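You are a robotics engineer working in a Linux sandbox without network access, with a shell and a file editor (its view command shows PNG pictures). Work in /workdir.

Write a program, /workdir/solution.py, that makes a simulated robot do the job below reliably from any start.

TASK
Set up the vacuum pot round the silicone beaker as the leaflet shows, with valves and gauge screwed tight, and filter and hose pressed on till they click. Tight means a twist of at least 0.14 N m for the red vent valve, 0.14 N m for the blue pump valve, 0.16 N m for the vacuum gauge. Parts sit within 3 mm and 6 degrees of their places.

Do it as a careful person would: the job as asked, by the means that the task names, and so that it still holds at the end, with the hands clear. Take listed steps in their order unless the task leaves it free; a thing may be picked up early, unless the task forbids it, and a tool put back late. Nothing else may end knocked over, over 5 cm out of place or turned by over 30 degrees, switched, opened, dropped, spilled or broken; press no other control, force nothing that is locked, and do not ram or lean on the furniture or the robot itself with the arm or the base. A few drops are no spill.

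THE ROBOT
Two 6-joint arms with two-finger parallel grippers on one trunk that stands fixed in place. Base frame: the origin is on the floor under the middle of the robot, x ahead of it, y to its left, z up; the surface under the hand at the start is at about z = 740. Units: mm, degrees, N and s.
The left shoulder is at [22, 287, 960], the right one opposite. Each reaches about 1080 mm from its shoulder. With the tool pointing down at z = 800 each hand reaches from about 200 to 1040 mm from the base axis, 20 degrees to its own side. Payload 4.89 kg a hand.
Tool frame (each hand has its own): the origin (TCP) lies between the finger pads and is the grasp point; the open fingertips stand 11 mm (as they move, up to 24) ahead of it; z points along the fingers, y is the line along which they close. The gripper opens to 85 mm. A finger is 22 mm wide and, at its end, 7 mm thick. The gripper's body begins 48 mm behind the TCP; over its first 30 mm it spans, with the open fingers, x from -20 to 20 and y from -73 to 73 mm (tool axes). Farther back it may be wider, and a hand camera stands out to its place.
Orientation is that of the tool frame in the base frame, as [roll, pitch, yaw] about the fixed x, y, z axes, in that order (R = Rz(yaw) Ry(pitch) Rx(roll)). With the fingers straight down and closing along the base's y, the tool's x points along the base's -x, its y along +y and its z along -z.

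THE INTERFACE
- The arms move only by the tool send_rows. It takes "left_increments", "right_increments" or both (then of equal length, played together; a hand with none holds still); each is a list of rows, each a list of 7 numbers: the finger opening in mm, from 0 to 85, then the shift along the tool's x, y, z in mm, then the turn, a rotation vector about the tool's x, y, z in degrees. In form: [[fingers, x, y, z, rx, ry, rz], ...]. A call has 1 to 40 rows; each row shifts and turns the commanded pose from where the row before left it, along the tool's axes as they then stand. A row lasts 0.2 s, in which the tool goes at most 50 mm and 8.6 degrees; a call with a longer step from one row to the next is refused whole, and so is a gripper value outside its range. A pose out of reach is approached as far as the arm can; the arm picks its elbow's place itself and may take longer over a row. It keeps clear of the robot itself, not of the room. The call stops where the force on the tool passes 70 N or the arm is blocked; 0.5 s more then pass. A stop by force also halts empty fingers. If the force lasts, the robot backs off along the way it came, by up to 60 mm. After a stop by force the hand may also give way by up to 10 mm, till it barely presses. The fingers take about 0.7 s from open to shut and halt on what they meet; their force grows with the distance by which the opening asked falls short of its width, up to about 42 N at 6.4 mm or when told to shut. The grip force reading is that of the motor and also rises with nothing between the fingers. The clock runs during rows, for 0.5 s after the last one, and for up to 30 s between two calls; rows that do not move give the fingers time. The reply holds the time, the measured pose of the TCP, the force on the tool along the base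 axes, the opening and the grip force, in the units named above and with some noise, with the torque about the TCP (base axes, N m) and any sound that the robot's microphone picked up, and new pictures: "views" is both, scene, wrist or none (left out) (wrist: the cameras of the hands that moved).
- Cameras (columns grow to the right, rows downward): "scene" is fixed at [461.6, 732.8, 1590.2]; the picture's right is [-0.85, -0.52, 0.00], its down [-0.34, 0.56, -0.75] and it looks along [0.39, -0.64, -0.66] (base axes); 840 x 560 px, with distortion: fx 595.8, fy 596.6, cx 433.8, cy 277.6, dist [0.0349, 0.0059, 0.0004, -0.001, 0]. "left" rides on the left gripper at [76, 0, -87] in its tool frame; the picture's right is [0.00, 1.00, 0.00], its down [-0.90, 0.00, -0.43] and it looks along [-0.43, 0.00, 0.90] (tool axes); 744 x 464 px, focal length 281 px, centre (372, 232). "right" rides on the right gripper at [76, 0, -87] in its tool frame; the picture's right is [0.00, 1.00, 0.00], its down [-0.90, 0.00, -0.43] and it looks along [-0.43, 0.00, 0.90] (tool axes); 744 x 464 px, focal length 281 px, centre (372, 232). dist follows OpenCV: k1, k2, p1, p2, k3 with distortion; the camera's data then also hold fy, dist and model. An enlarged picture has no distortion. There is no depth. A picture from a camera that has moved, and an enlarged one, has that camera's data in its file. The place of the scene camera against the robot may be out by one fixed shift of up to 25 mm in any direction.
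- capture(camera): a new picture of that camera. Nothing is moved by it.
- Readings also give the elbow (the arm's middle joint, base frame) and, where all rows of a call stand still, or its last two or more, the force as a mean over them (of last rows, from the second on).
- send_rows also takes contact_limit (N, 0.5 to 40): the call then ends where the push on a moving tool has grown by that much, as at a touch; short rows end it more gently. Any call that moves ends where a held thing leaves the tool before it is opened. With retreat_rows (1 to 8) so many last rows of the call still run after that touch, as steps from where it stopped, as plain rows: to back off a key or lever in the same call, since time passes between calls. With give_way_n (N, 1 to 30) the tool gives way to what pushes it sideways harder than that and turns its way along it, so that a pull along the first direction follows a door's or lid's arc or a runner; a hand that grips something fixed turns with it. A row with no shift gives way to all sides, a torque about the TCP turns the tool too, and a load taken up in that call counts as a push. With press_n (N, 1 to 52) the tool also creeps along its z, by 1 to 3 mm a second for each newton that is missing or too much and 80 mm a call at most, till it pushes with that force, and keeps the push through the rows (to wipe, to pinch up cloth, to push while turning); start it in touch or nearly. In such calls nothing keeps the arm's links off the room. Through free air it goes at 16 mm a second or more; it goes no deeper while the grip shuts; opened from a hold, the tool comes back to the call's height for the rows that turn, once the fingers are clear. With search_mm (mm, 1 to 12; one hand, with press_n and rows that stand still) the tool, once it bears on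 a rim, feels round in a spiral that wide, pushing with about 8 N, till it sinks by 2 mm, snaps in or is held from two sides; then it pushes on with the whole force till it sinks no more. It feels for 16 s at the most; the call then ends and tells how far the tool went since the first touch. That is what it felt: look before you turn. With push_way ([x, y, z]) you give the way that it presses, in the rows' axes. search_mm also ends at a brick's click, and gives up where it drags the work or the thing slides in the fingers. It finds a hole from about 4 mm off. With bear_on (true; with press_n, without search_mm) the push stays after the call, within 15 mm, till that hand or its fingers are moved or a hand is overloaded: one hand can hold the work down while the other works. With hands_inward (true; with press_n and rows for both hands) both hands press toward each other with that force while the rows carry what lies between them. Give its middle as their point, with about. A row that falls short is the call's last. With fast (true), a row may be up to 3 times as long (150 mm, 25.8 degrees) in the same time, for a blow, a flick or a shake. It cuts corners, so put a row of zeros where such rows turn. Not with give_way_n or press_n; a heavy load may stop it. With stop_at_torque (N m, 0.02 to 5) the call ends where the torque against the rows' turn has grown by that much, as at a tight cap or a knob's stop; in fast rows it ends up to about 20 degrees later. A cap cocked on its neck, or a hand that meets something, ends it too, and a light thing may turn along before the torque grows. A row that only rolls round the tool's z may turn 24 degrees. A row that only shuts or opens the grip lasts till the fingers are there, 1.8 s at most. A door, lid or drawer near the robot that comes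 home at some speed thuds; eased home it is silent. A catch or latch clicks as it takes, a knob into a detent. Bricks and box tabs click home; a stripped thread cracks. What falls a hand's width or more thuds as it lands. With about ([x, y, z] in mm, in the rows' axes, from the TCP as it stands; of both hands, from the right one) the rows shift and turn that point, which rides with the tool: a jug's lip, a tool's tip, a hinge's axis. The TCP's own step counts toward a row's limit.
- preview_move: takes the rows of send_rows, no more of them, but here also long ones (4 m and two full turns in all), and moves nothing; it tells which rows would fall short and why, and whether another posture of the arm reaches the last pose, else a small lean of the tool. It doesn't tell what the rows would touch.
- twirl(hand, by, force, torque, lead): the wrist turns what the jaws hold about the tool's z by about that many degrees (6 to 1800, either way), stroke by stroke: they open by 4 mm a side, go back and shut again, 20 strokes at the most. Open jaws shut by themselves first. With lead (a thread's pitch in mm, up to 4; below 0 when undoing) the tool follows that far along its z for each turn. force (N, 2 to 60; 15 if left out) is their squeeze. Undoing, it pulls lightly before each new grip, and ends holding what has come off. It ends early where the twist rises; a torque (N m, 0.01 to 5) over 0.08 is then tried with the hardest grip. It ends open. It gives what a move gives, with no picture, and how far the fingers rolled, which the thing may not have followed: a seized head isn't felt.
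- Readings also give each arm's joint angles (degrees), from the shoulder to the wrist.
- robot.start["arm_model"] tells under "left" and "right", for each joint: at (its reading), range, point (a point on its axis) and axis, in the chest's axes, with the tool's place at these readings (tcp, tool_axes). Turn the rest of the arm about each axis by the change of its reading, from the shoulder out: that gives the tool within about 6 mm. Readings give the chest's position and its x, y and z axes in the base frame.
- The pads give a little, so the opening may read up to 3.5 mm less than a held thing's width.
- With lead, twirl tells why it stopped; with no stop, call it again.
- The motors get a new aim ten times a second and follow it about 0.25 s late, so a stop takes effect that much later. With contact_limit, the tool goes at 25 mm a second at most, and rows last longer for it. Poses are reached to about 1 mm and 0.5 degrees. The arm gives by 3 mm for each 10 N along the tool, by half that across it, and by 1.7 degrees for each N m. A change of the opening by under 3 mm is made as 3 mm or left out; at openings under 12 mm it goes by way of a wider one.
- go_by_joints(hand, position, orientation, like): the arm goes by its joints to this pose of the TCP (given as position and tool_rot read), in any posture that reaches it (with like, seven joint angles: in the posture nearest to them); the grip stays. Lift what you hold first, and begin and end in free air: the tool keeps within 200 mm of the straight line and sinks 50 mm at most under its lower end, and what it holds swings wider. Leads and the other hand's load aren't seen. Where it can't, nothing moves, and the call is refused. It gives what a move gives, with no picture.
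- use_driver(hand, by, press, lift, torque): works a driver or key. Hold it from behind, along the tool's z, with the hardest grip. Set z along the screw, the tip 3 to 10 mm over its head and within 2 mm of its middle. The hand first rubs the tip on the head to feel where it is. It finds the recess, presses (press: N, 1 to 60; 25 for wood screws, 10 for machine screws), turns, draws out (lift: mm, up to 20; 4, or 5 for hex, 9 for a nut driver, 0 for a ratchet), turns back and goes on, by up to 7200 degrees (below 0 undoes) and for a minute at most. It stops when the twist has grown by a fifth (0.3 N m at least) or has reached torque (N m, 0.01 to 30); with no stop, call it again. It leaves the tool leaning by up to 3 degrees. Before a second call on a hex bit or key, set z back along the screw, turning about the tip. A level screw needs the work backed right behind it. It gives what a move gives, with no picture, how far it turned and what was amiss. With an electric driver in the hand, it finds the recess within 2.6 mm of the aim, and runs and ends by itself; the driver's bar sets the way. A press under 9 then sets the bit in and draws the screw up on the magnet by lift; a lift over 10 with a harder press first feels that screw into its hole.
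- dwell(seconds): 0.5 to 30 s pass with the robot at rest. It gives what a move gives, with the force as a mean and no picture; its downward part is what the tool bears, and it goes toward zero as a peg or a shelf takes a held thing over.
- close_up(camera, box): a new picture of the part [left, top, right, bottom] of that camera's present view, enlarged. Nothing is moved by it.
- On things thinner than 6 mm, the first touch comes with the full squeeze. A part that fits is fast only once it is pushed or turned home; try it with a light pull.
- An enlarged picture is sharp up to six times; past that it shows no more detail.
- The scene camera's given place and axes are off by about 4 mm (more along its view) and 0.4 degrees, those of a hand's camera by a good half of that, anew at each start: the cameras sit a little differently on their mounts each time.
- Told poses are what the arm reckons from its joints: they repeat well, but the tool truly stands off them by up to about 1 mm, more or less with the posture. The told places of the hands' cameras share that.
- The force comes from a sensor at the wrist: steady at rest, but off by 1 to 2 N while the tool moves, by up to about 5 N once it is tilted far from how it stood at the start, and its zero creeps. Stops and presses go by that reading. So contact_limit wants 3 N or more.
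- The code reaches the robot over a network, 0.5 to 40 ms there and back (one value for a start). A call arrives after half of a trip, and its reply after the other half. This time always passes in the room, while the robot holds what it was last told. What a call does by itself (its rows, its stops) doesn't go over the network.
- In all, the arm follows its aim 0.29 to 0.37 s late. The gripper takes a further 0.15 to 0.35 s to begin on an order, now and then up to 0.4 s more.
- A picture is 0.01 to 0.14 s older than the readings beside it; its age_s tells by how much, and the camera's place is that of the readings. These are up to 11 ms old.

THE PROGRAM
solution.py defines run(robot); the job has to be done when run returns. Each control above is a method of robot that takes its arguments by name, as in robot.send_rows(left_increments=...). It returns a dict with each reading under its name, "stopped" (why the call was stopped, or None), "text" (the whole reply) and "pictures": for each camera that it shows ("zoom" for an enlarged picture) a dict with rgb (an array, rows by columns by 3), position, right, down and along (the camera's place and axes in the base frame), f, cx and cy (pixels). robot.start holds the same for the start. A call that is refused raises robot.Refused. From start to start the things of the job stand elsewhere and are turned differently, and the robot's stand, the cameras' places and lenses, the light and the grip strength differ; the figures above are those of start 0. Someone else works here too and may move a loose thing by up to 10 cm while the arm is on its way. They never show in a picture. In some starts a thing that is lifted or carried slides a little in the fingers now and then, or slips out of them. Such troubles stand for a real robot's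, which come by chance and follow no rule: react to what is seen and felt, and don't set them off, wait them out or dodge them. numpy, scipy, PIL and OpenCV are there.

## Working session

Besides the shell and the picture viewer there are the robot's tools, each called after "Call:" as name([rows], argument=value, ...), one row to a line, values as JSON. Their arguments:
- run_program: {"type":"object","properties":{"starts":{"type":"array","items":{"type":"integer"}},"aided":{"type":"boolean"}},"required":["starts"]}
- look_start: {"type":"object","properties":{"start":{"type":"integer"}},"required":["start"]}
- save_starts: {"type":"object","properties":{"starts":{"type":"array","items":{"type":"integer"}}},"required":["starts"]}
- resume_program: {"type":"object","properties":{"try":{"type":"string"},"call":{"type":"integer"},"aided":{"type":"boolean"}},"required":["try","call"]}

Start 0 reads:
clock: 0.0
left_position: [441.8, 172.3, 1235.6]
left_tool_rot: [-180.0, 0.0, -180.0]
left_wrist_force: [0.0, 0.0, 0.0]
left_wrist_torque: [0.0, 0.0, 0.0]
left_gripper_width: 85.1
left_grasp_force: 0.1
left_joint angles: [15.9, -6.1, 0.0, 82.1, 75.9, 90.0, 15.9]
left_elbow: [14.9, 426.1, 1383.0]
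right_position: [591.9, -324.4, 1164.2]
right_tool_rot: [180.0, 0.0, 180.0]
right_wrist_force: [0.0, 0.0, 0.0]
right_wrist_torque: [0.0, 0.0, 0.0]
right_gripper_width: 85.1
right_grasp_force: 0.0
right_joint angles: [-4.1, 4.3, 0.0, 82.4, 86.8, 90.0, -4.1]
right_elbow: [92.8, -414.9, 1384.0]
chest position: [0.1, -0.1, 960.0]
chest axes: [[1.0, 0.0, 0.0], [0.0, 1.0, 0.0], [0.0, 0.0, 1.0]]
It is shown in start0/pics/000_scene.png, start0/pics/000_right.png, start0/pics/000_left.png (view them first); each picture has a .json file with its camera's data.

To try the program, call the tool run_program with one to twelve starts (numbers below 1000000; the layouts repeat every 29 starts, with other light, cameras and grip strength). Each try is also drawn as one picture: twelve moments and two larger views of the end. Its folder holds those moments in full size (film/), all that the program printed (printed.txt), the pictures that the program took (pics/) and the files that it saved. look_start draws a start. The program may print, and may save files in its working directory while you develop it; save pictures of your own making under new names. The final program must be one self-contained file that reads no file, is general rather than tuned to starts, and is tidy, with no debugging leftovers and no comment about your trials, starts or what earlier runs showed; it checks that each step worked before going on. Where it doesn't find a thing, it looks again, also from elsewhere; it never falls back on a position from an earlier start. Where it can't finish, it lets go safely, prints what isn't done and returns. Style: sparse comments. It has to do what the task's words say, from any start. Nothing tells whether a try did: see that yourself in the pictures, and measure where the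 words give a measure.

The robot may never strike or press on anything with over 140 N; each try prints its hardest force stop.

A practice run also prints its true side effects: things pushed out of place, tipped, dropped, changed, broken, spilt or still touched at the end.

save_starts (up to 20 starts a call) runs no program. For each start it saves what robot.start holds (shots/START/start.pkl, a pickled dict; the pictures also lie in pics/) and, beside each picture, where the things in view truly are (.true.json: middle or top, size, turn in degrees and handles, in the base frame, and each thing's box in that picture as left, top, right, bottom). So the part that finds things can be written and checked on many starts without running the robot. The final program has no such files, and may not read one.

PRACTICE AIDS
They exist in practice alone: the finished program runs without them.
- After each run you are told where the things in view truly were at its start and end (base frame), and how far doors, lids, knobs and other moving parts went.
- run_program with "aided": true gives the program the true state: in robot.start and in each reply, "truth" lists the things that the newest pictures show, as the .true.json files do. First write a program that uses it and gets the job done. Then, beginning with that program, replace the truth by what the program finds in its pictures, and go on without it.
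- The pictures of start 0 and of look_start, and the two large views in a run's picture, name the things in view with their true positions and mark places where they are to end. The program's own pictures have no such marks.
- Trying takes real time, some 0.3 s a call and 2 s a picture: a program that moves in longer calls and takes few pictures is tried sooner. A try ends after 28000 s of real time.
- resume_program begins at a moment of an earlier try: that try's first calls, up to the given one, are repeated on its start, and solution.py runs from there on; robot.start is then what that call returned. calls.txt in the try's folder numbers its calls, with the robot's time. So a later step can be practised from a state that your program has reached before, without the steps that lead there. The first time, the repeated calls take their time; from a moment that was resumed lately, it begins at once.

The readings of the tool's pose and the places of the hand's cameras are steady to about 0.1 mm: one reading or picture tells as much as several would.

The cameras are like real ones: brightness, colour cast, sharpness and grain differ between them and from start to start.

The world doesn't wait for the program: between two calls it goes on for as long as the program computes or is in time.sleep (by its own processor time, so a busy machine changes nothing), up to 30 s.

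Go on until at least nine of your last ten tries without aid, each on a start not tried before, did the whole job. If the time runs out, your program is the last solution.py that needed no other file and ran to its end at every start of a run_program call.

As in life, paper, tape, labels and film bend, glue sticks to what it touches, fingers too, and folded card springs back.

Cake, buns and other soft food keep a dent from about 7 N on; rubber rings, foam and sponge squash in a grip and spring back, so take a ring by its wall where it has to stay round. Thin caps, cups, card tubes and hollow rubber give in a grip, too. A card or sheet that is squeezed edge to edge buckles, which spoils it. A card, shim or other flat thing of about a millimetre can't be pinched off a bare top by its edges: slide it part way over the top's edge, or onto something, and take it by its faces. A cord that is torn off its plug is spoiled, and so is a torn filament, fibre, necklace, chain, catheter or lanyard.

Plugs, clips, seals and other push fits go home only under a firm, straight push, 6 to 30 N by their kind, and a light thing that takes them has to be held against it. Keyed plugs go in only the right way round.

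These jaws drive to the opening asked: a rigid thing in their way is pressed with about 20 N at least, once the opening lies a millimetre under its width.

```bash
cd /workdir; ls -laR . | head -50; cat start0/pics/*.json; nproc; free -g; python3 -c "import cv2, numpy, scipy; print(cv2.__version__, numpy.__version__, scipy.__version__)"; python3 --version
```

```text
.:
total 16
drwxr-xr-x  4 agent agent 4096 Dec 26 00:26 .
drwxr-xr-x 22 root  root  4096 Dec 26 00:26 ..
drwxr-xr-x  2 agent agent 4096 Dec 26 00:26 pics
drwxr-xr-x  3 agent agent 4096 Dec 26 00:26 start0

./pics:
total 8
drwxr-xr-x 2 agent agent 4096 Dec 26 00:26 .
drwxr-xr-x 4 agent agent 4096 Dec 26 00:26 ..

./start0:
total 12
drwxr-xr-x 3 agent agent 4096 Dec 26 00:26 .
drwxr-xr-x 4 agent agent 4096 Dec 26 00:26 ..
drwxr-xr-x 2 agent agent 4096 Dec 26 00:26 pics

./start0/pics:
total 1480
drwxr-xr-x 2 agent agent   4096 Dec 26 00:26 .
drwxr-xr-x 3 agent agent   4096 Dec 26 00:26 ..
-rw-r--r-- 1 agent agent    190 Jan  1  1970 000_left.json
-rw-r--r-- 1 agent agent 485406 Jan  1  1970 000_left.png
-rw-r--r-- 1 agent agent    194 Jan  1  1970 000_right.json
-rw-r--r-- 1 agent agent 420084 Jan  1  1970 000_right.png
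-rw-r--r-- 1 agent agent    273 Jan  1  1970 000_scene.json
-rw-r--r-- 1 agent agent 585408 Jan  1  1970 000_scene.png
{"position": [365.2, 172.2, 1324.0], "right": [0.0003, 1.0, 0.0002], "down": [0.9026, -0.0003, 0.4304], "along": [0.4304, 0.0, -0.9026], "f": 280.9, "cx": 372.0, "cy": 232.0, "age_s": 0.017}{"position": [516.1, -324.2, 1251.6], "right": [0.0002, 1.0, 0.0003], "down": [0.9023, -0.0003, 0.4311], "along": [0.4311, 0.0002, -0.9023], "f": 280.9, "cx": 372.0, "cy": 232.0, "age_s": 0.021}{"position": [461.6, 732.8, 1590.2], "right": [-0.8535, -0.521, 0.0], "down": [-0.3435, 0.5627, -0.7519], "along": [0.3918, -0.6418, -0.6592], "f": 595.8, "cx": 433.8, "cy": 277.6, "fy": 596.6, "dist": [0.0349, 0.0059, 0.0004, -0.001, 0], "model": "radial", "age_s": 0.122}2
               total        used        free      shared  buff/cache   available
Mem:               3           0           3           0           0           3
Swap:              0           0           0
4.12.0 2.3.5 1.16.1
Python 3.13.15
```

View /workdir/start0/pics/000_scene.png

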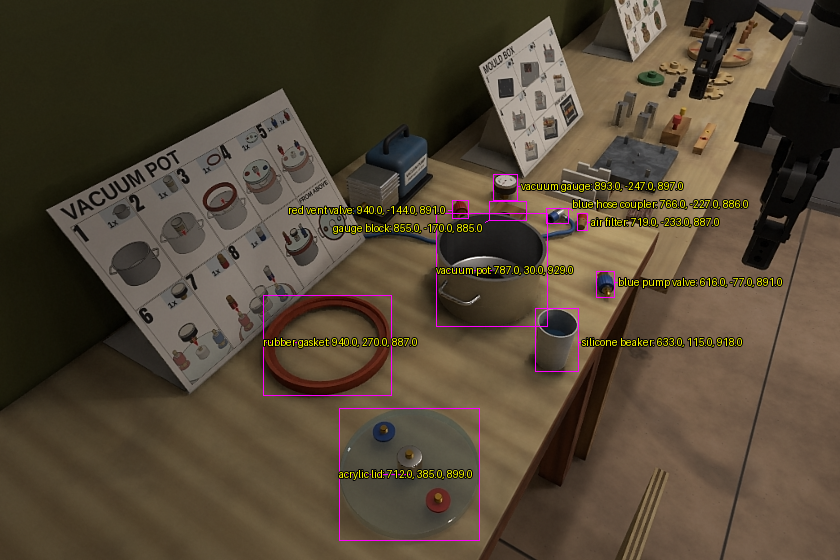

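View /workdir/start0/pics/000_right.png

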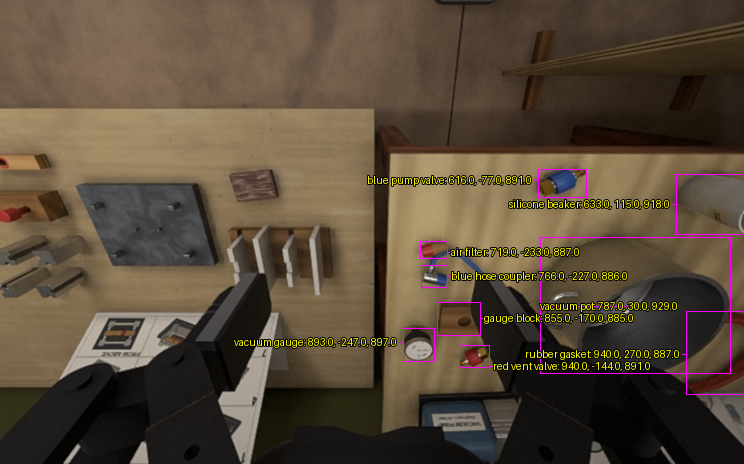

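View /workdir/start0/pics/000_left.png

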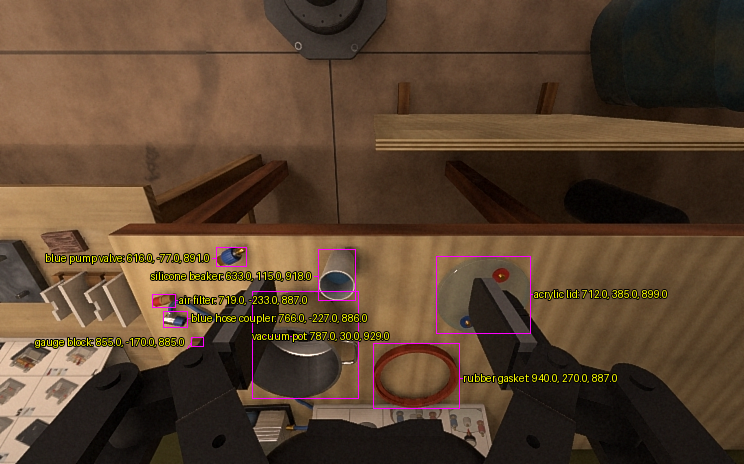

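```bash
cd /workdir; cat > solution.py <<'E'
import numpy as np, pickle
from PIL import Image
def run(robot):
    s = robot.start
    print({k:(v if k not in ('pictures',) else list(v)) for k,v in s.items()})
    boxes = [(40,80,380,400),(60,170,220,330),(150,120,310,280),(220,90,380,250),(110,240,270,400),(200,200,360,360),(260,160,380,280),(430,160,630,310),(330,400,490,550),(330,110,470,250)]
    for i,b in enumerate(boxes):
        r = robot.close_up(camera='scene', box=list(b))
        p = r['pictures']['zoom']
        print({k:(v if k!='rgb' else v.shape) for k,v in p.items()})
    print(r['text'])
E
```

```text
(no output)
```

Call:
run_program(starts=[0], aided=true)

```text
start 0: the program ran to its end; ended at 0 s after 10 calls; force stops 0; side effects: none; picture: runs/001_start0/film.png
truly, at the start (base frame, mm): vacuum pot middle [787.0, 30.0, 929.0], turned -92.0 degrees; silicone beaker middle [633.0, 115.0, 918.0], turned 71.0 degrees; rubber gasket middle [940.0, 270.0, 887.0], turned -90.0 degrees; acrylic lid middle [712.0, 385.0, 899.0], turned -22.0 degrees; red vent valve middle [940.0, -144.0, 891.0], turned 129.0 degrees; blue pump valve middle [616.0, -77.0, 891.0], turned -62.0 degrees; vacuum gauge middle [893.0, -247.0, 897.0], turned 138.0 degrees; air filter middle [719.0, -233.0, 887.0], turned 106.0 degrees; blue hose coupler middle [766.0, -227.0, 886.0], turned 166.0 degrees; gauge block middle [855.0, -170.0, 885.0], turned -90.0 degrees
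truly, at the end (base frame, mm): vacuum pot middle [787.0, 30.0, 929.0], turned -92.0 degrees; silicone beaker middle [633.0, 115.0, 918.0], turned 71.0 degrees; rubber gasket middle [940.0, 270.0, 887.0], turned -90.0 degrees; acrylic lid middle [712.0, 385.0, 899.0], turned -22.0 degrees; red vent valve middle [940.0, -144.0, 891.0], turned 129.0 degrees; blue pump valve middle [616.0, -77.0, 891.0], turned -62.0 degrees; vacuum gauge middle [893.0, -247.0, 897.0], turned 138.0 degrees; air filter middle [719.0, -233.0, 887.0], turned 106.0 degrees; blue hose coupler middle [766.0, -227.0, 886.0], turned 166.0 degrees; gauge block middle [855.0, -170.0, 885.0], turned -90.0 degrees
627, -0.7519]), 'along': array([ 0.3918, -0.6418, -0.6592]), 'f': 1055.4, 'cx': 752.5, 'cy': 348.2, 'age_s': 0.079, 'rgb': (564, 840, 3)}
{'position': array([ 461.6,  732.8, 1590.2]), 'right': array([-0.8535, -0.521 ,  0.    ]), 'down': array([-0.3435,  0.5627, -0.7519]), 'along': array([ 0.3918, -0.6418, -0.6592]), 'f': 2116.8, 'cx': 1450.8, 'cy': 379.5, 'age_s': 0.119, 'rgb': (564, 840, 3)}
{'position': array([ 461.6,  732.8, 1590.2]), 'right': array([-0.8535, -0.521 ,  0.    ]), 'down': array([-0.3435,  0.5627, -0.7519]), 'along': array([ 0.3918, -0.6418, -0.6592]), 'f': 2112.4, 'cx': 1136.8, 'cy': 555.8, 'age_s': 0.092, 'rgb': (564, 840, 3)}
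{'position': array([ 461.6,  732.8, 1590.2]), 'right': array([-0.8535, -0.521 ,  0.    ]), 'down': array([-0.3435,  0.5627, -0.7519]), 'along': array([ 0.3918, -0.6418, -0.6592]), 'f': 2111.4, 'cx': 891.4, 'cy': 661.6, 'age_s': 0.122, 'rgb': (564, 840, 3)}
{'position': array([ 461.6,  732.8, 1590.2]), 'right': array([-0.8535, -0.521 ,  0.    ]), 'down': array([-0.3435,  0.5627, -0.7519]), 'along': array([ 0.3918, -0.6418, -0.6592]), 'f': 2113.5, 'cx': 1276.4, 'cy': 132.8, 'age_s': 0.096, 'rgb': (564, 840, 3)}
{'position': array([ 461.6,  732.8, 1590.2]), 'right': array([-0.8535, -0.521 ,  0.    ]), 'down': array([-0.3435,  0.5627, -0.7519]), 'along': array([ 0.3918, -0.6418, -0.6592]), 'f': 2107.1, 'cx': 960.9, 'cy': 273.7, 'age_s': 0.069, 'rgb': (564, 840, 3)}
{'position': array([ 461.6,  732.8, 1590.2]), 'right': array([-0.8535, -0.521 ,  0.    ]), 'down': array([-0.3435,  0.5627, -0.7519]), 'along': array([ 0.3918, -0.6418, -0.6592]), 'f': 2809.4, 'cx': 954.8, 'cy': 552.7, 'age_s': 0.109, 'rgb': (564, 840, 3)}
{'position': array([ 461.6,  732.8, 1590.2]), 'right': array([-0.8535, -0.521 ,  0.    ]), 'down': array([-0.3435,  0.5627, -0.7519]), 'along': array([ 0.3918, -0.6418, -0.6592]), 'f': 2246.3, 'cx': 58.3, 'cy': 442.2, 'age_s': 0.083, 'rgb': (564, 840, 3)}
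{'position': array([ 461.6,  732.8, 1590.2]), 'right': array([-0.8535, -0.521 ,  0.    ]), 'down': array([-0.3435,  0.5627, -0.7519]), 'along': array([ 0.3918, -0.6418, -0.6592]), 'f': 2270.9, 'cx': 510.2, 'cy': -464.6, 'age_s': 0.123, 'rgb': (564, 840, 3)}
{'position': array([ 461.6,  732.8, 1590.2]), 'right': array([-0.8535, -0.521 ,  0.    ]), 'down': array([-0.3435,  0.5627, -0.7519]), 'along': array([ 0.3918, -0.6418, -0.6592]), 'f': 2412.3, 'cx': 556.3, 'cy': 675.7, 'age_s': 0.096, 'rgb': (564, 840, 3)}
4.05 times; it has an f, cx and cy of its own
```

Call:
save_starts(starts=[0,1,2,3,4,5,6,7,8,9,10,11,12,13,14])

```text
shots/0: start.pkl, pics/000_scene.true.json, pics/000_right.true.json, pics/000_left.true.json
shots/1: start.pkl, pics/000_scene.true.json, pics/000_right.true.json, pics/000_left.true.json
shots/2: start.pkl, pics/000_scene.true.json, pics/000_right.true.json, pics/000_left.true.json
shots/3: start.pkl, pics/000_scene.true.json, pics/000_right.true.json, pics/000_left.true.json
shots/4: start.pkl, pics/000_scene.true.json, pics/000_right.true.json, pics/000_left.true.json
shots/5: start.pkl, pics/000_scene.true.json, pics/000_right.true.json, pics/000_left.true.json
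shots/6: start.pkl, pics/000_scene.true.json, pics/000_right.true.json, pics/000_left.true.json
shots/7: start.pkl, pics/000_scene.true.json, pics/000_right.true.json, pics/000_left.true.json
shots/8: start.pkl, pics/000_scene.true.json, pics/000_right.true.json, pics/000_left.true.json
shots/9: start.pkl, pics/000_scene.true.json, pics/000_right.true.json, pics/000_left.true.json
shots/10: start.pkl, pics/000_scene.true.json, pics/000_right.true.json, pics/000_left.true.json
shots/11: start.pkl, pics/000_scene.true.json, pics/000_right.true.json, pics/000_left.true.json
shots/12: start.pkl, pics/000_scene.true.json, pics/000_right.true.json, pics/000_left.true.json
shots/13: start.pkl, pics/000_scene.true.json, pics/000_right.true.json, pics/000_left.true.json
shots/14: start.pkl, pics/000_scene.true.json, pics/000_right.true.json, pics/000_left.true.json
```

```bash
cd /workdir; ls -R runs/001_start0 | head -50; head -c 6000 runs/001_start0/printed.txt; echo; cat shots/0/pics/000_scene.true.json
```

```text
runs/001_start0:
calls.txt
film
film.png
pics
printed.txt
solution.py

runs/001_start0/film:
00_0s.png
01_0s.png
02_0s.png
03_0s.png
04_0s.png
05_0s.png
06_0s.png
07_0s.png
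08_0s.png
09_0s.png
10_0s.png
11_0s.png

runs/001_start0/pics:
000_left.json
000_left.png
000_right.json
000_right.png
000_scene.json
000_scene.png
001_zoom.json
001_zoom.png
002_zoom.json
002_zoom.png
003_zoom.json
003_zoom.png
004_zoom.json
004_zoom.png
005_zoom.json
005_zoom.png
006_zoom.json
006_zoom.png
007_zoom.json
007_zoom.png
008_zoom.json
008_zoom.png
009_zoom.json
009_zoom.png
010_zoom.json
010_zoom.png
{'stopped': None, 'text': 'clock: 0.0\nleft_position: [441.8, 172.3, 1235.6]\nleft_tool_rot: [-180.0, 0.0, -180.0]\nleft_wrist_force: [0.0, 0.0, 0.0]\nleft_wrist_torque: [0.0, 0.0, 0.0]\nleft_gripper_width: 85.1\nleft_grasp_force: 0.1\nleft_joint angles: [15.9, -6.1, 0.0, 82.1, 75.9, 90.0, 15.9]\nleft_elbow: [14.9, 426.1, 1383.0]\nright_position: [591.9, -324.4, 1164.2]\nright_tool_rot: [180.0, 0.0, 180.0]\nright_wrist_force: [0.0, 0.0, 0.0]\nright_wrist_torque: [0.0, 0.0, 0.0]\nright_gripper_width: 85.1\nright_grasp_force: 0.0\nright_joint angles: [-4.1, 4.3, 0.0, 82.4, 86.8, 90.0, -4.1]\nright_elbow: [92.8, -414.9, 1384.0]\nchest position: [0.1, -0.1, 960.0]\nchest axes: [[1.0, 0.0, 0.0], [0.0, 1.0, 0.0], [0.0, 0.0, 1.0]]', 'clock': 0.0, 'left_position': [441.8, 172.3, 1235.6], 'left_tool_rot': [-180.0, 0.0, -180.0], 'left_wrist_force': [0.0, 0.0, 0.0], 'left_wrist_torque': [0.0, 0.0, 0.0], 'left_gripper_width': 85.1, 'left_grasp_force': 0.1, 'left_joint angles': [15.9, -6.1, 0.0, 82.1, 75.9, 90.0, 15.9], 'left_elbow': [14.9, 426.1, 1383.0], 'right_position': [591.9, -324.4, 1164.2], 'right_tool_rot': [180.0, 0.0, 180.0], 'right_wrist_force': [0.0, 0.0, 0.0], 'right_wrist_torque': [0.0, 0.0, 0.0], 'right_gripper_width': 85.1, 'right_grasp_force': 0.0, 'right_joint angles': [-4.1, 4.3, 0.0, 82.4, 86.8, 90.0, -4.1], 'right_elbow': [92.8, -414.9, 1384.0], 'chest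 position': [0.1, -0.1, 960.0], 'chest axes': [[1.0, 0.0, 0.0], [0.0, 1.0, 0.0], [0.0, 0.0, 1.0]], 'truth': [{'name': 'vacuum pot', 'centre': [787.0, 30.0, 929.0], 'size': [236.0, 177.0, 102.0], 'yaw': -92.0, 'tilt': 0, 'foot_top_z': [878.0, 980.0]}, {'name': 'silicone beaker', 'centre': [633.0, 115.0, 918.0], 'size': [57.0, 57.0, 80.0], 'yaw': 71.0, 'tilt': 0, 'foot_top_z': [878.0, 958.0]}, {'name': 'rubber gasket', 'centre': [940.0, 270.0, 887.0], 'size': [195.0, 195.0, 18.0], 'yaw': -90.0, 'tilt': 0, 'foot_top_z': [878.0, 896.0]}, {'name': 'acrylic lid', 'centre': [712.0, 385.0, 899.0], 'size': [177.0, 177.0, 43.0], 'yaw': -22.0, 'tilt': 0, 'foot_top_z': [878.0, 921.0]}, {'name': 'red vent valve', 'centre': [940.0, -144.0, 891.0], 'size': [27.0, 27.0, 54.0], 'yaw': 129.0, 'tilt': 90, 'foot_top_z': [878.0, 905.0]}, {'name': 'blue pump valve', 'centre': [616.0, -77.0, 891.0], 'size': [27.0, 27.0, 54.0], 'yaw': -62.0, 'tilt': 90, 'foot_top_z': [878.0, 905.0]}, {'name': 'vacuum gauge', 'centre': [893.0, -247.0, 897.0], 'size': [47.0, 47.0, 39.0], 'yaw': 138.0, 'tilt': 0, 'foot_top_z': [878.0, 917.0]}, {'name': 'air filter', 'centre': [719.0, -233.0, 887.0], 'size': [19.0, 19.0, 36.0], 'yaw': 106.0, 'tilt': 90, 'foot_top_z': [878.0, 897.0]}, {'name': 'blue hose coupler', 'centre': [766.0, -227.0, 886.0], 'size': [19.0, 30.0, 36.0], 'yaw': 166.0, 'tilt': 90, 'foot_top_z': [875.0, 898.0]}, {'name': 'gauge block', 'centre': [855.0, -170.0, 885.0], 'size': [80.0, 60.0, 14.0], 'yaw': -90.0, 'tilt': 0, 'foot_top_z': [878.0, 892.0]}], 'pictures': ['scene', 'right', 'left'], 'arm_model': {'left': {'at': [15.87, -6.1, 0.0, 82.06, 75.95, 89.99, 15.86], 'range': [[-170.0, 170.0], [-95.0, 112.0], [0.0, 0.0], [2.0, 164.0], [-66.0, 273.0], [-170.0, 170.0], [-175.0, 175.0]], 'point': [[60.0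, 420.0, 0.0], [22.3, 287.3, 0.0], [22.3, 287.3, 0.0], [14.6, 425.6, 422.6], [380.4, 321.6, 517.7], [345.7, 199.5, 517.7], [441.9, 172.1, 417.7]], 'axis': [[0.0, 0.0, -1.0], [0.2735, 0.9619, 0.0], [0.0, 0.0, 0.0], [0.2735, 0.9619, 0.0], [-0.2735, -0.9619, 0.0], [0.9619, -0.2735, -0.0002], [0.0002, 0.0, 1.0]], 'slides': [False, False, False, False, False, False, False], 'tcp': [441.8, 172.1, 275.6], 'tool_axes': [[-1.0, 0.0002, 0.0002], [0.0002, 1.0, 0.0], [-0.0002, 0.0, -1.0]]}, 'right': {'at': [-4.13, 4.34, 0.0, 82.41, 86.77, 90.0, -4.13], 'range': [[-170.0, 170.0], [-95.0, 112.0], [0.0, 0.0], [2.0, 164.0], [-66.0, 273.0], [-170.0, 170.0], [-175.0, 175.0]], 'point': [[60.0, -420.0, 0.0], [69.9, -282.4, 0.0], [69.9, -282.4, 0.0], [92.6, -415.3, 423.8], [482.9, -443.5, 446.0], [492.1, -316.8, 446.0], [591.8, -324.0, 346.1]], 'axis': [[0.0, 0.0, 1.0], [0.072, 0.9974, 0.0], [0.0, 0.0, 0.0], [0.072, 0.9974, 0.0], [-0.072, -0.9974, 0.0], [-0.9974, 0.072, -0.0004], [0.0004, 0.0, -1.0]], 'slides': [False, False, False, False, False, False, False], 'tcp': [591.9, -324.0, 204.0], 'tool_axes': [[-1.0, 0.0, -0.0004], [0.0, 1.0, 0.0], [0.0004, 0.0, -1.0]]}}}
{'position': array([ 461.6,  732.8, 1590.2]), 'right': array([-0.8535, -0.521 ,  0.    ]), 'down': array([-0.3435,  0.5627, -0.7519]), 'along': array([ 0.3918, -0.6418, -0.6592]), 'f': 1055.4, 'cx': 752.5, 'cy': 348.2, 'age_s': 0.079, 'rgb': (564, 840, 3)}
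{'position': array([ 461.6,  732.8, 1590.2]), 'right': array([-0.8535, -0.521 ,  0.    ]), 'down': array([-0.3435,  0.5627, -0.7519]), 'along': array([ 0.3918, -0.6418, -0.6592]), 'f': 2116.8, 'cx': 1450.8, 'cy': 379.5, 'age_s': 0.119, 'rgb': (564, 840, 3)}
{'position': array([ 461.6,  732.8, 1590.2]), 'right': array([-0.8535, -0.521 ,  0.    ]), 'down': array([-0.3435,  0.5627, -0.7519]), 'along': array([ 0.3918, -0.6418, -0.6592]), 'f': 2112.4, 'cx': 1136.8, 'cy': 555.8, 'age_s': 0.092, 'rgb': (564, 840, 3)}
{'position': array([ 461.6,  732.8, 1590.2]), 'right': array([-0.8535, -0.521 ,  0.    ]), 'down': array([-0.3435,  0.5627, -0.7519]), 'along': array([ 0.3918, -0.6418, -0.6592]), 'f': 2111.4, 'cx': 891.4, 'cy': 661.6, 'age_s': 0.122, 'rgb': (564, 840, 3)}
{'position': array([ 461.6,  732.8, 1590.2]), 'right': array([-0.8535, -0.521 ,  0.    ]), 'down': array([-0.3435,  0.5627, -0.7519]), 'along': array([ 0.3918, -0.6418, -0.6592]), 'f': 2113.5, 'cx': 1276.4, 'cy': 132.8, 'age_s': 0.096, 'rgb': (564, 840, 3)}
{'position': array([ 461.6,  732.8, 1590.2]), 'right': array([-0.8535, -0.521 ,  0.    ]), 'down': array([-0.3435,  0.5627, -0.7519]), 'along': array([ 0.3918, -0.6418, -0.6592]), 'f': 2107.1, 'cx': 960.9, 'cy': 273.7, 'age_s': 0.069, 'rgb': (564, 840, 3)}
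{'position': array([ 461.6,  732.8, 1590.2]), 'right': array([-0.8535, -0.521 ,  0.    ]), 'down': arra
{"time_s": 0.0, "things": [{"name": "vacuum pot", "centre": [787.0, 30.0, 929.0], "size": [236.0, 177.0, 102.0], "yaw": -92.0, "tilt": 0, "foot_top_z": [878.0, 980.0], "box": [436, 213, 547, 326]}, {"name": "silicone beaker", "centre": [633.0, 115.0, 918.0], "size": [57.0, 57.0, 80.0], "yaw": 71.0, "tilt": 0, "foot_top_z": [878.0, 958.0], "box": [535, 308, 578, 371]}, {"name": "rubber gasket", "centre": [940.0, 270.0, 887.0], "size": [195.0, 195.0, 18.0], "yaw": -90.0, "tilt": 0, "foot_top_z": [878.0, 896.0], "box": [263, 295, 391, 395]}, {"name": "acrylic lid", "centre": [712.0, 385.0, 899.0], "size": [177.0, 177.0, 43.0], "yaw": -22.0, "tilt": 0, "foot_top_z": [878.0, 921.0], "box": [339, 408, 479, 540]}, {"name": "red vent valve", "centre": [940.0, -144.0, 891.0], "size": [27.0, 27.0, 54.0], "yaw": 129.0, "tilt": 90, "foot_top_z": [878.0, 905.0], "box": [452, 200, 468, 218]}, {"name": "blue pump valve", "centre": [616.0, -77.0, 891.0], "size": [27.0, 27.0, 54.0], "yaw": -62.0, "tilt": 90, "foot_top_z": [878.0, 905.0], "box": [596, 271, 614, 297]}, {"name": "vacuum gauge", "centre": [893.0, -247.0, 897.0], "size": [47.0, 47.0, 39.0], "yaw": 138.0, "tilt": 0, "foot_top_z": [878.0, 917.0], "box": [493, 174, 517, 200]}, {"name": "air filter", "centre": [719.0, -233.0, 887.0], "size": [19.0, 19.0, 36.0], "yaw": 106.0, "tilt": 90, "foot_top_z": [878.0, 897.0], "box": [577, 213, 587, 230]}, {"name": "blue hose coupler", "centre": [766.0, -227.0, 886.0], "size": [19.0, 30.0, 36.0], "yaw": 166.0, "tilt": 90, "foot_top_z": [875.0, 898.0], "box": [546, 208, 568, 223]}, {"name": "gauge block", "centre": [855.0, -170.0, 885.0], "size": [80.0, 60.0, 14.0], "yaw": -90.0, "tilt": 0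, "foot_top_z": [878.0, 892.0], "box": [489, 201, 526, 220]}]}
```

View /workdir/runs/001_start0/pics/001_zoom.png

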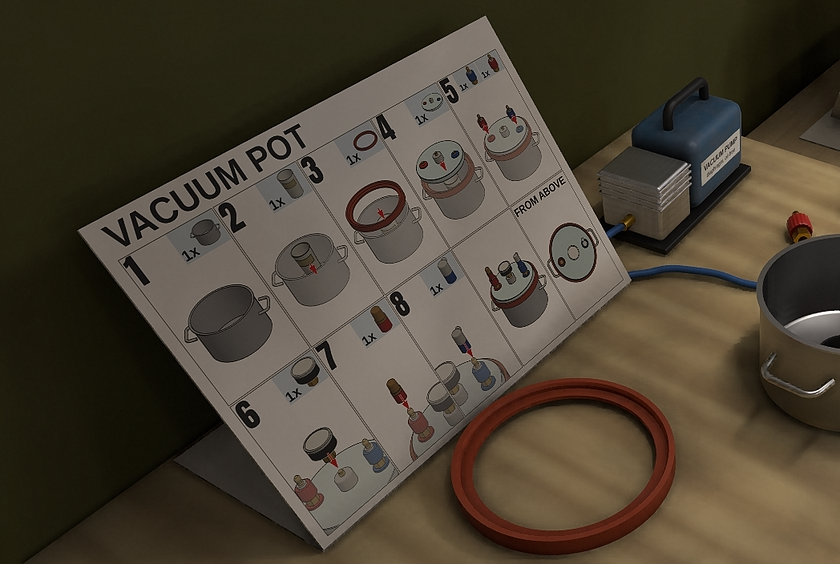

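View /workdir/runs/001_start0/pics/004_zoom.png

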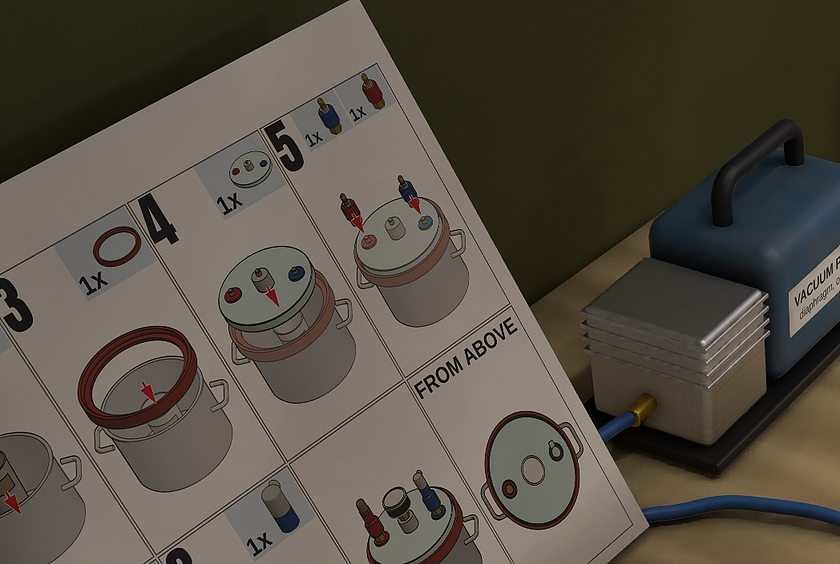

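View /workdir/runs/001_start0/pics/005_zoom.png

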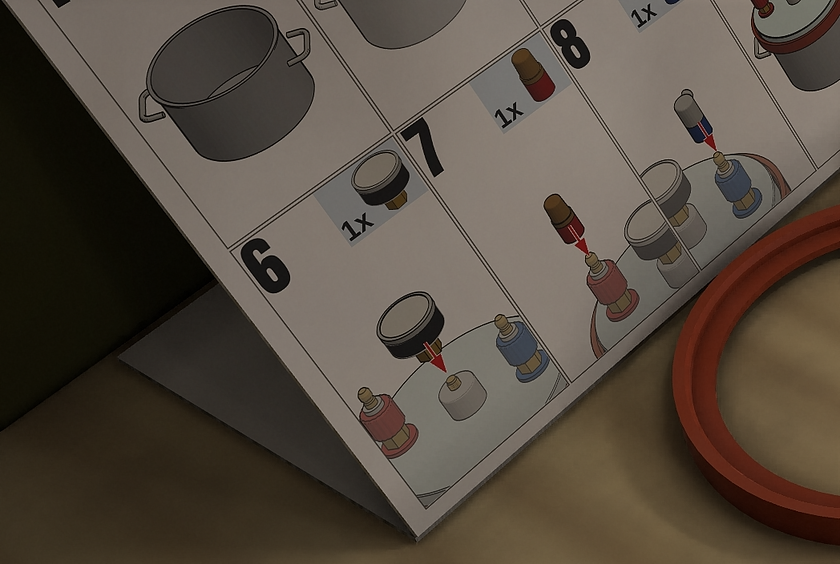

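View /workdir/runs/001_start0/pics/007_zoom.png

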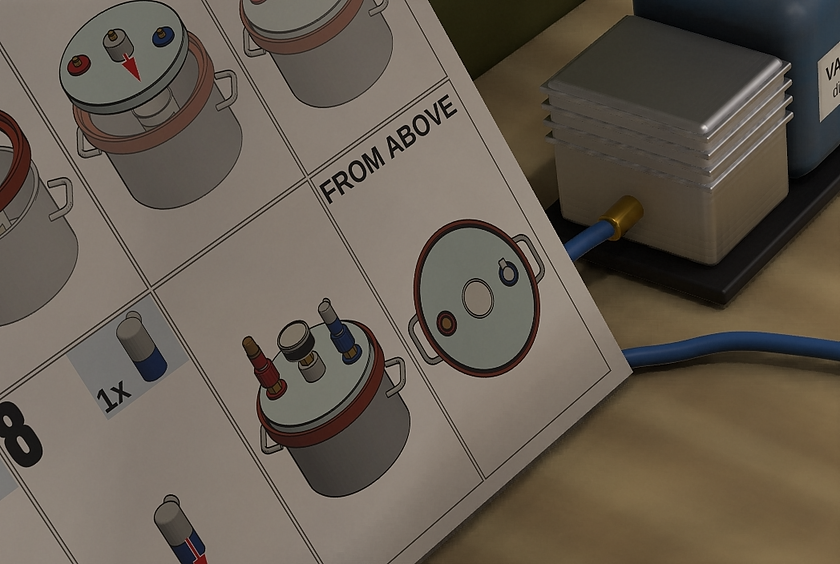

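View /workdir/runs/001_start0/pics/008_zoom.png

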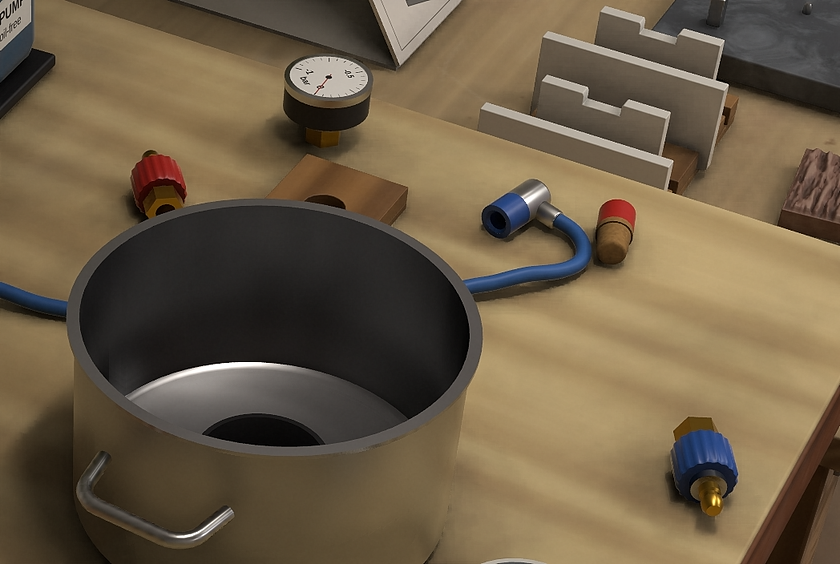

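View /workdir/runs/001_start0/pics/009_zoom.png

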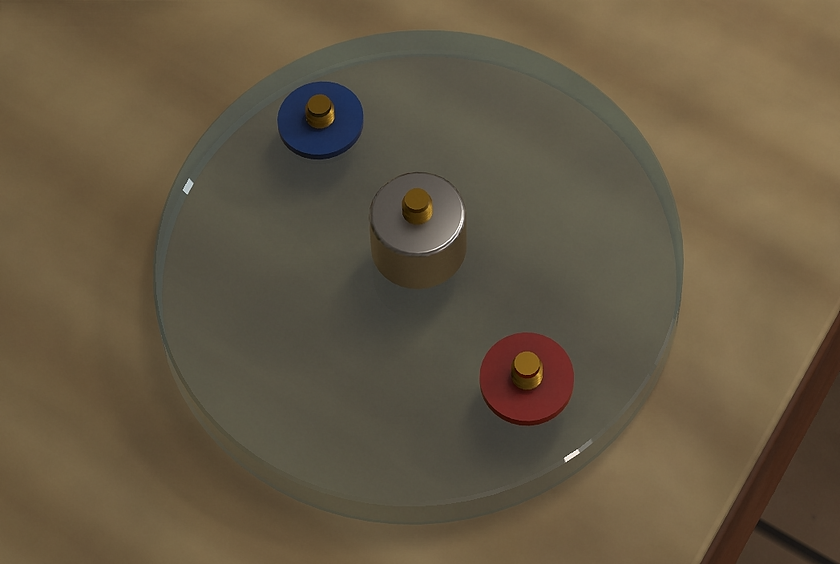

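Call:
save_starts(starts=[15,16,17,18,19,20,21,22,23,24,25,26,27,28])

```text
shots/15: start.pkl, pics/000_scene.true.json, pics/000_right.true.json, pics/000_left.true.json
shots/16: start.pkl, pics/000_scene.true.json, pics/000_right.true.json, pics/000_left.true.json
shots/17: start.pkl, pics/000_scene.true.json, pics/000_right.true.json, pics/000_left.true.json
shots/18: start.pkl, pics/000_scene.true.json, pics/000_right.true.json, pics/000_left.true.json
shots/19: start.pkl, pics/000_scene.true.json, pics/000_right.true.json, pics/000_left.true.json
shots/20: start.pkl, pics/000_scene.true.json, pics/000_right.true.json, pics/000_left.true.json
shots/21: start.pkl, pics/000_scene.true.json, pics/000_right.true.json, pics/000_left.true.json
shots/22: start.pkl, pics/000_scene.true.json, pics/000_right.true.json, pics/000_left.true.json
shots/23: start.pkl, pics/000_scene.true.json, pics/000_right.true.json, pics/000_left.true.json
shots/24: start.pkl, pics/000_scene.true.json, pics/000_right.true.json, pics/000_left.true.json
shots/25: start.pkl, pics/000_scene.true.json, pics/000_right.true.json, pics/000_left.true.json
shots/26: start.pkl, pics/000_scene.true.json, pics/000_right.true.json, pics/000_left.true.json
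shots/27: start.pkl, pics/000_scene.true.json, pics/000_right.true.json, pics/000_left.true.json
shots/28: start.pkl, pics/000_scene.true.json, pics/000_right.true.json, pics/000_left.true.json
```

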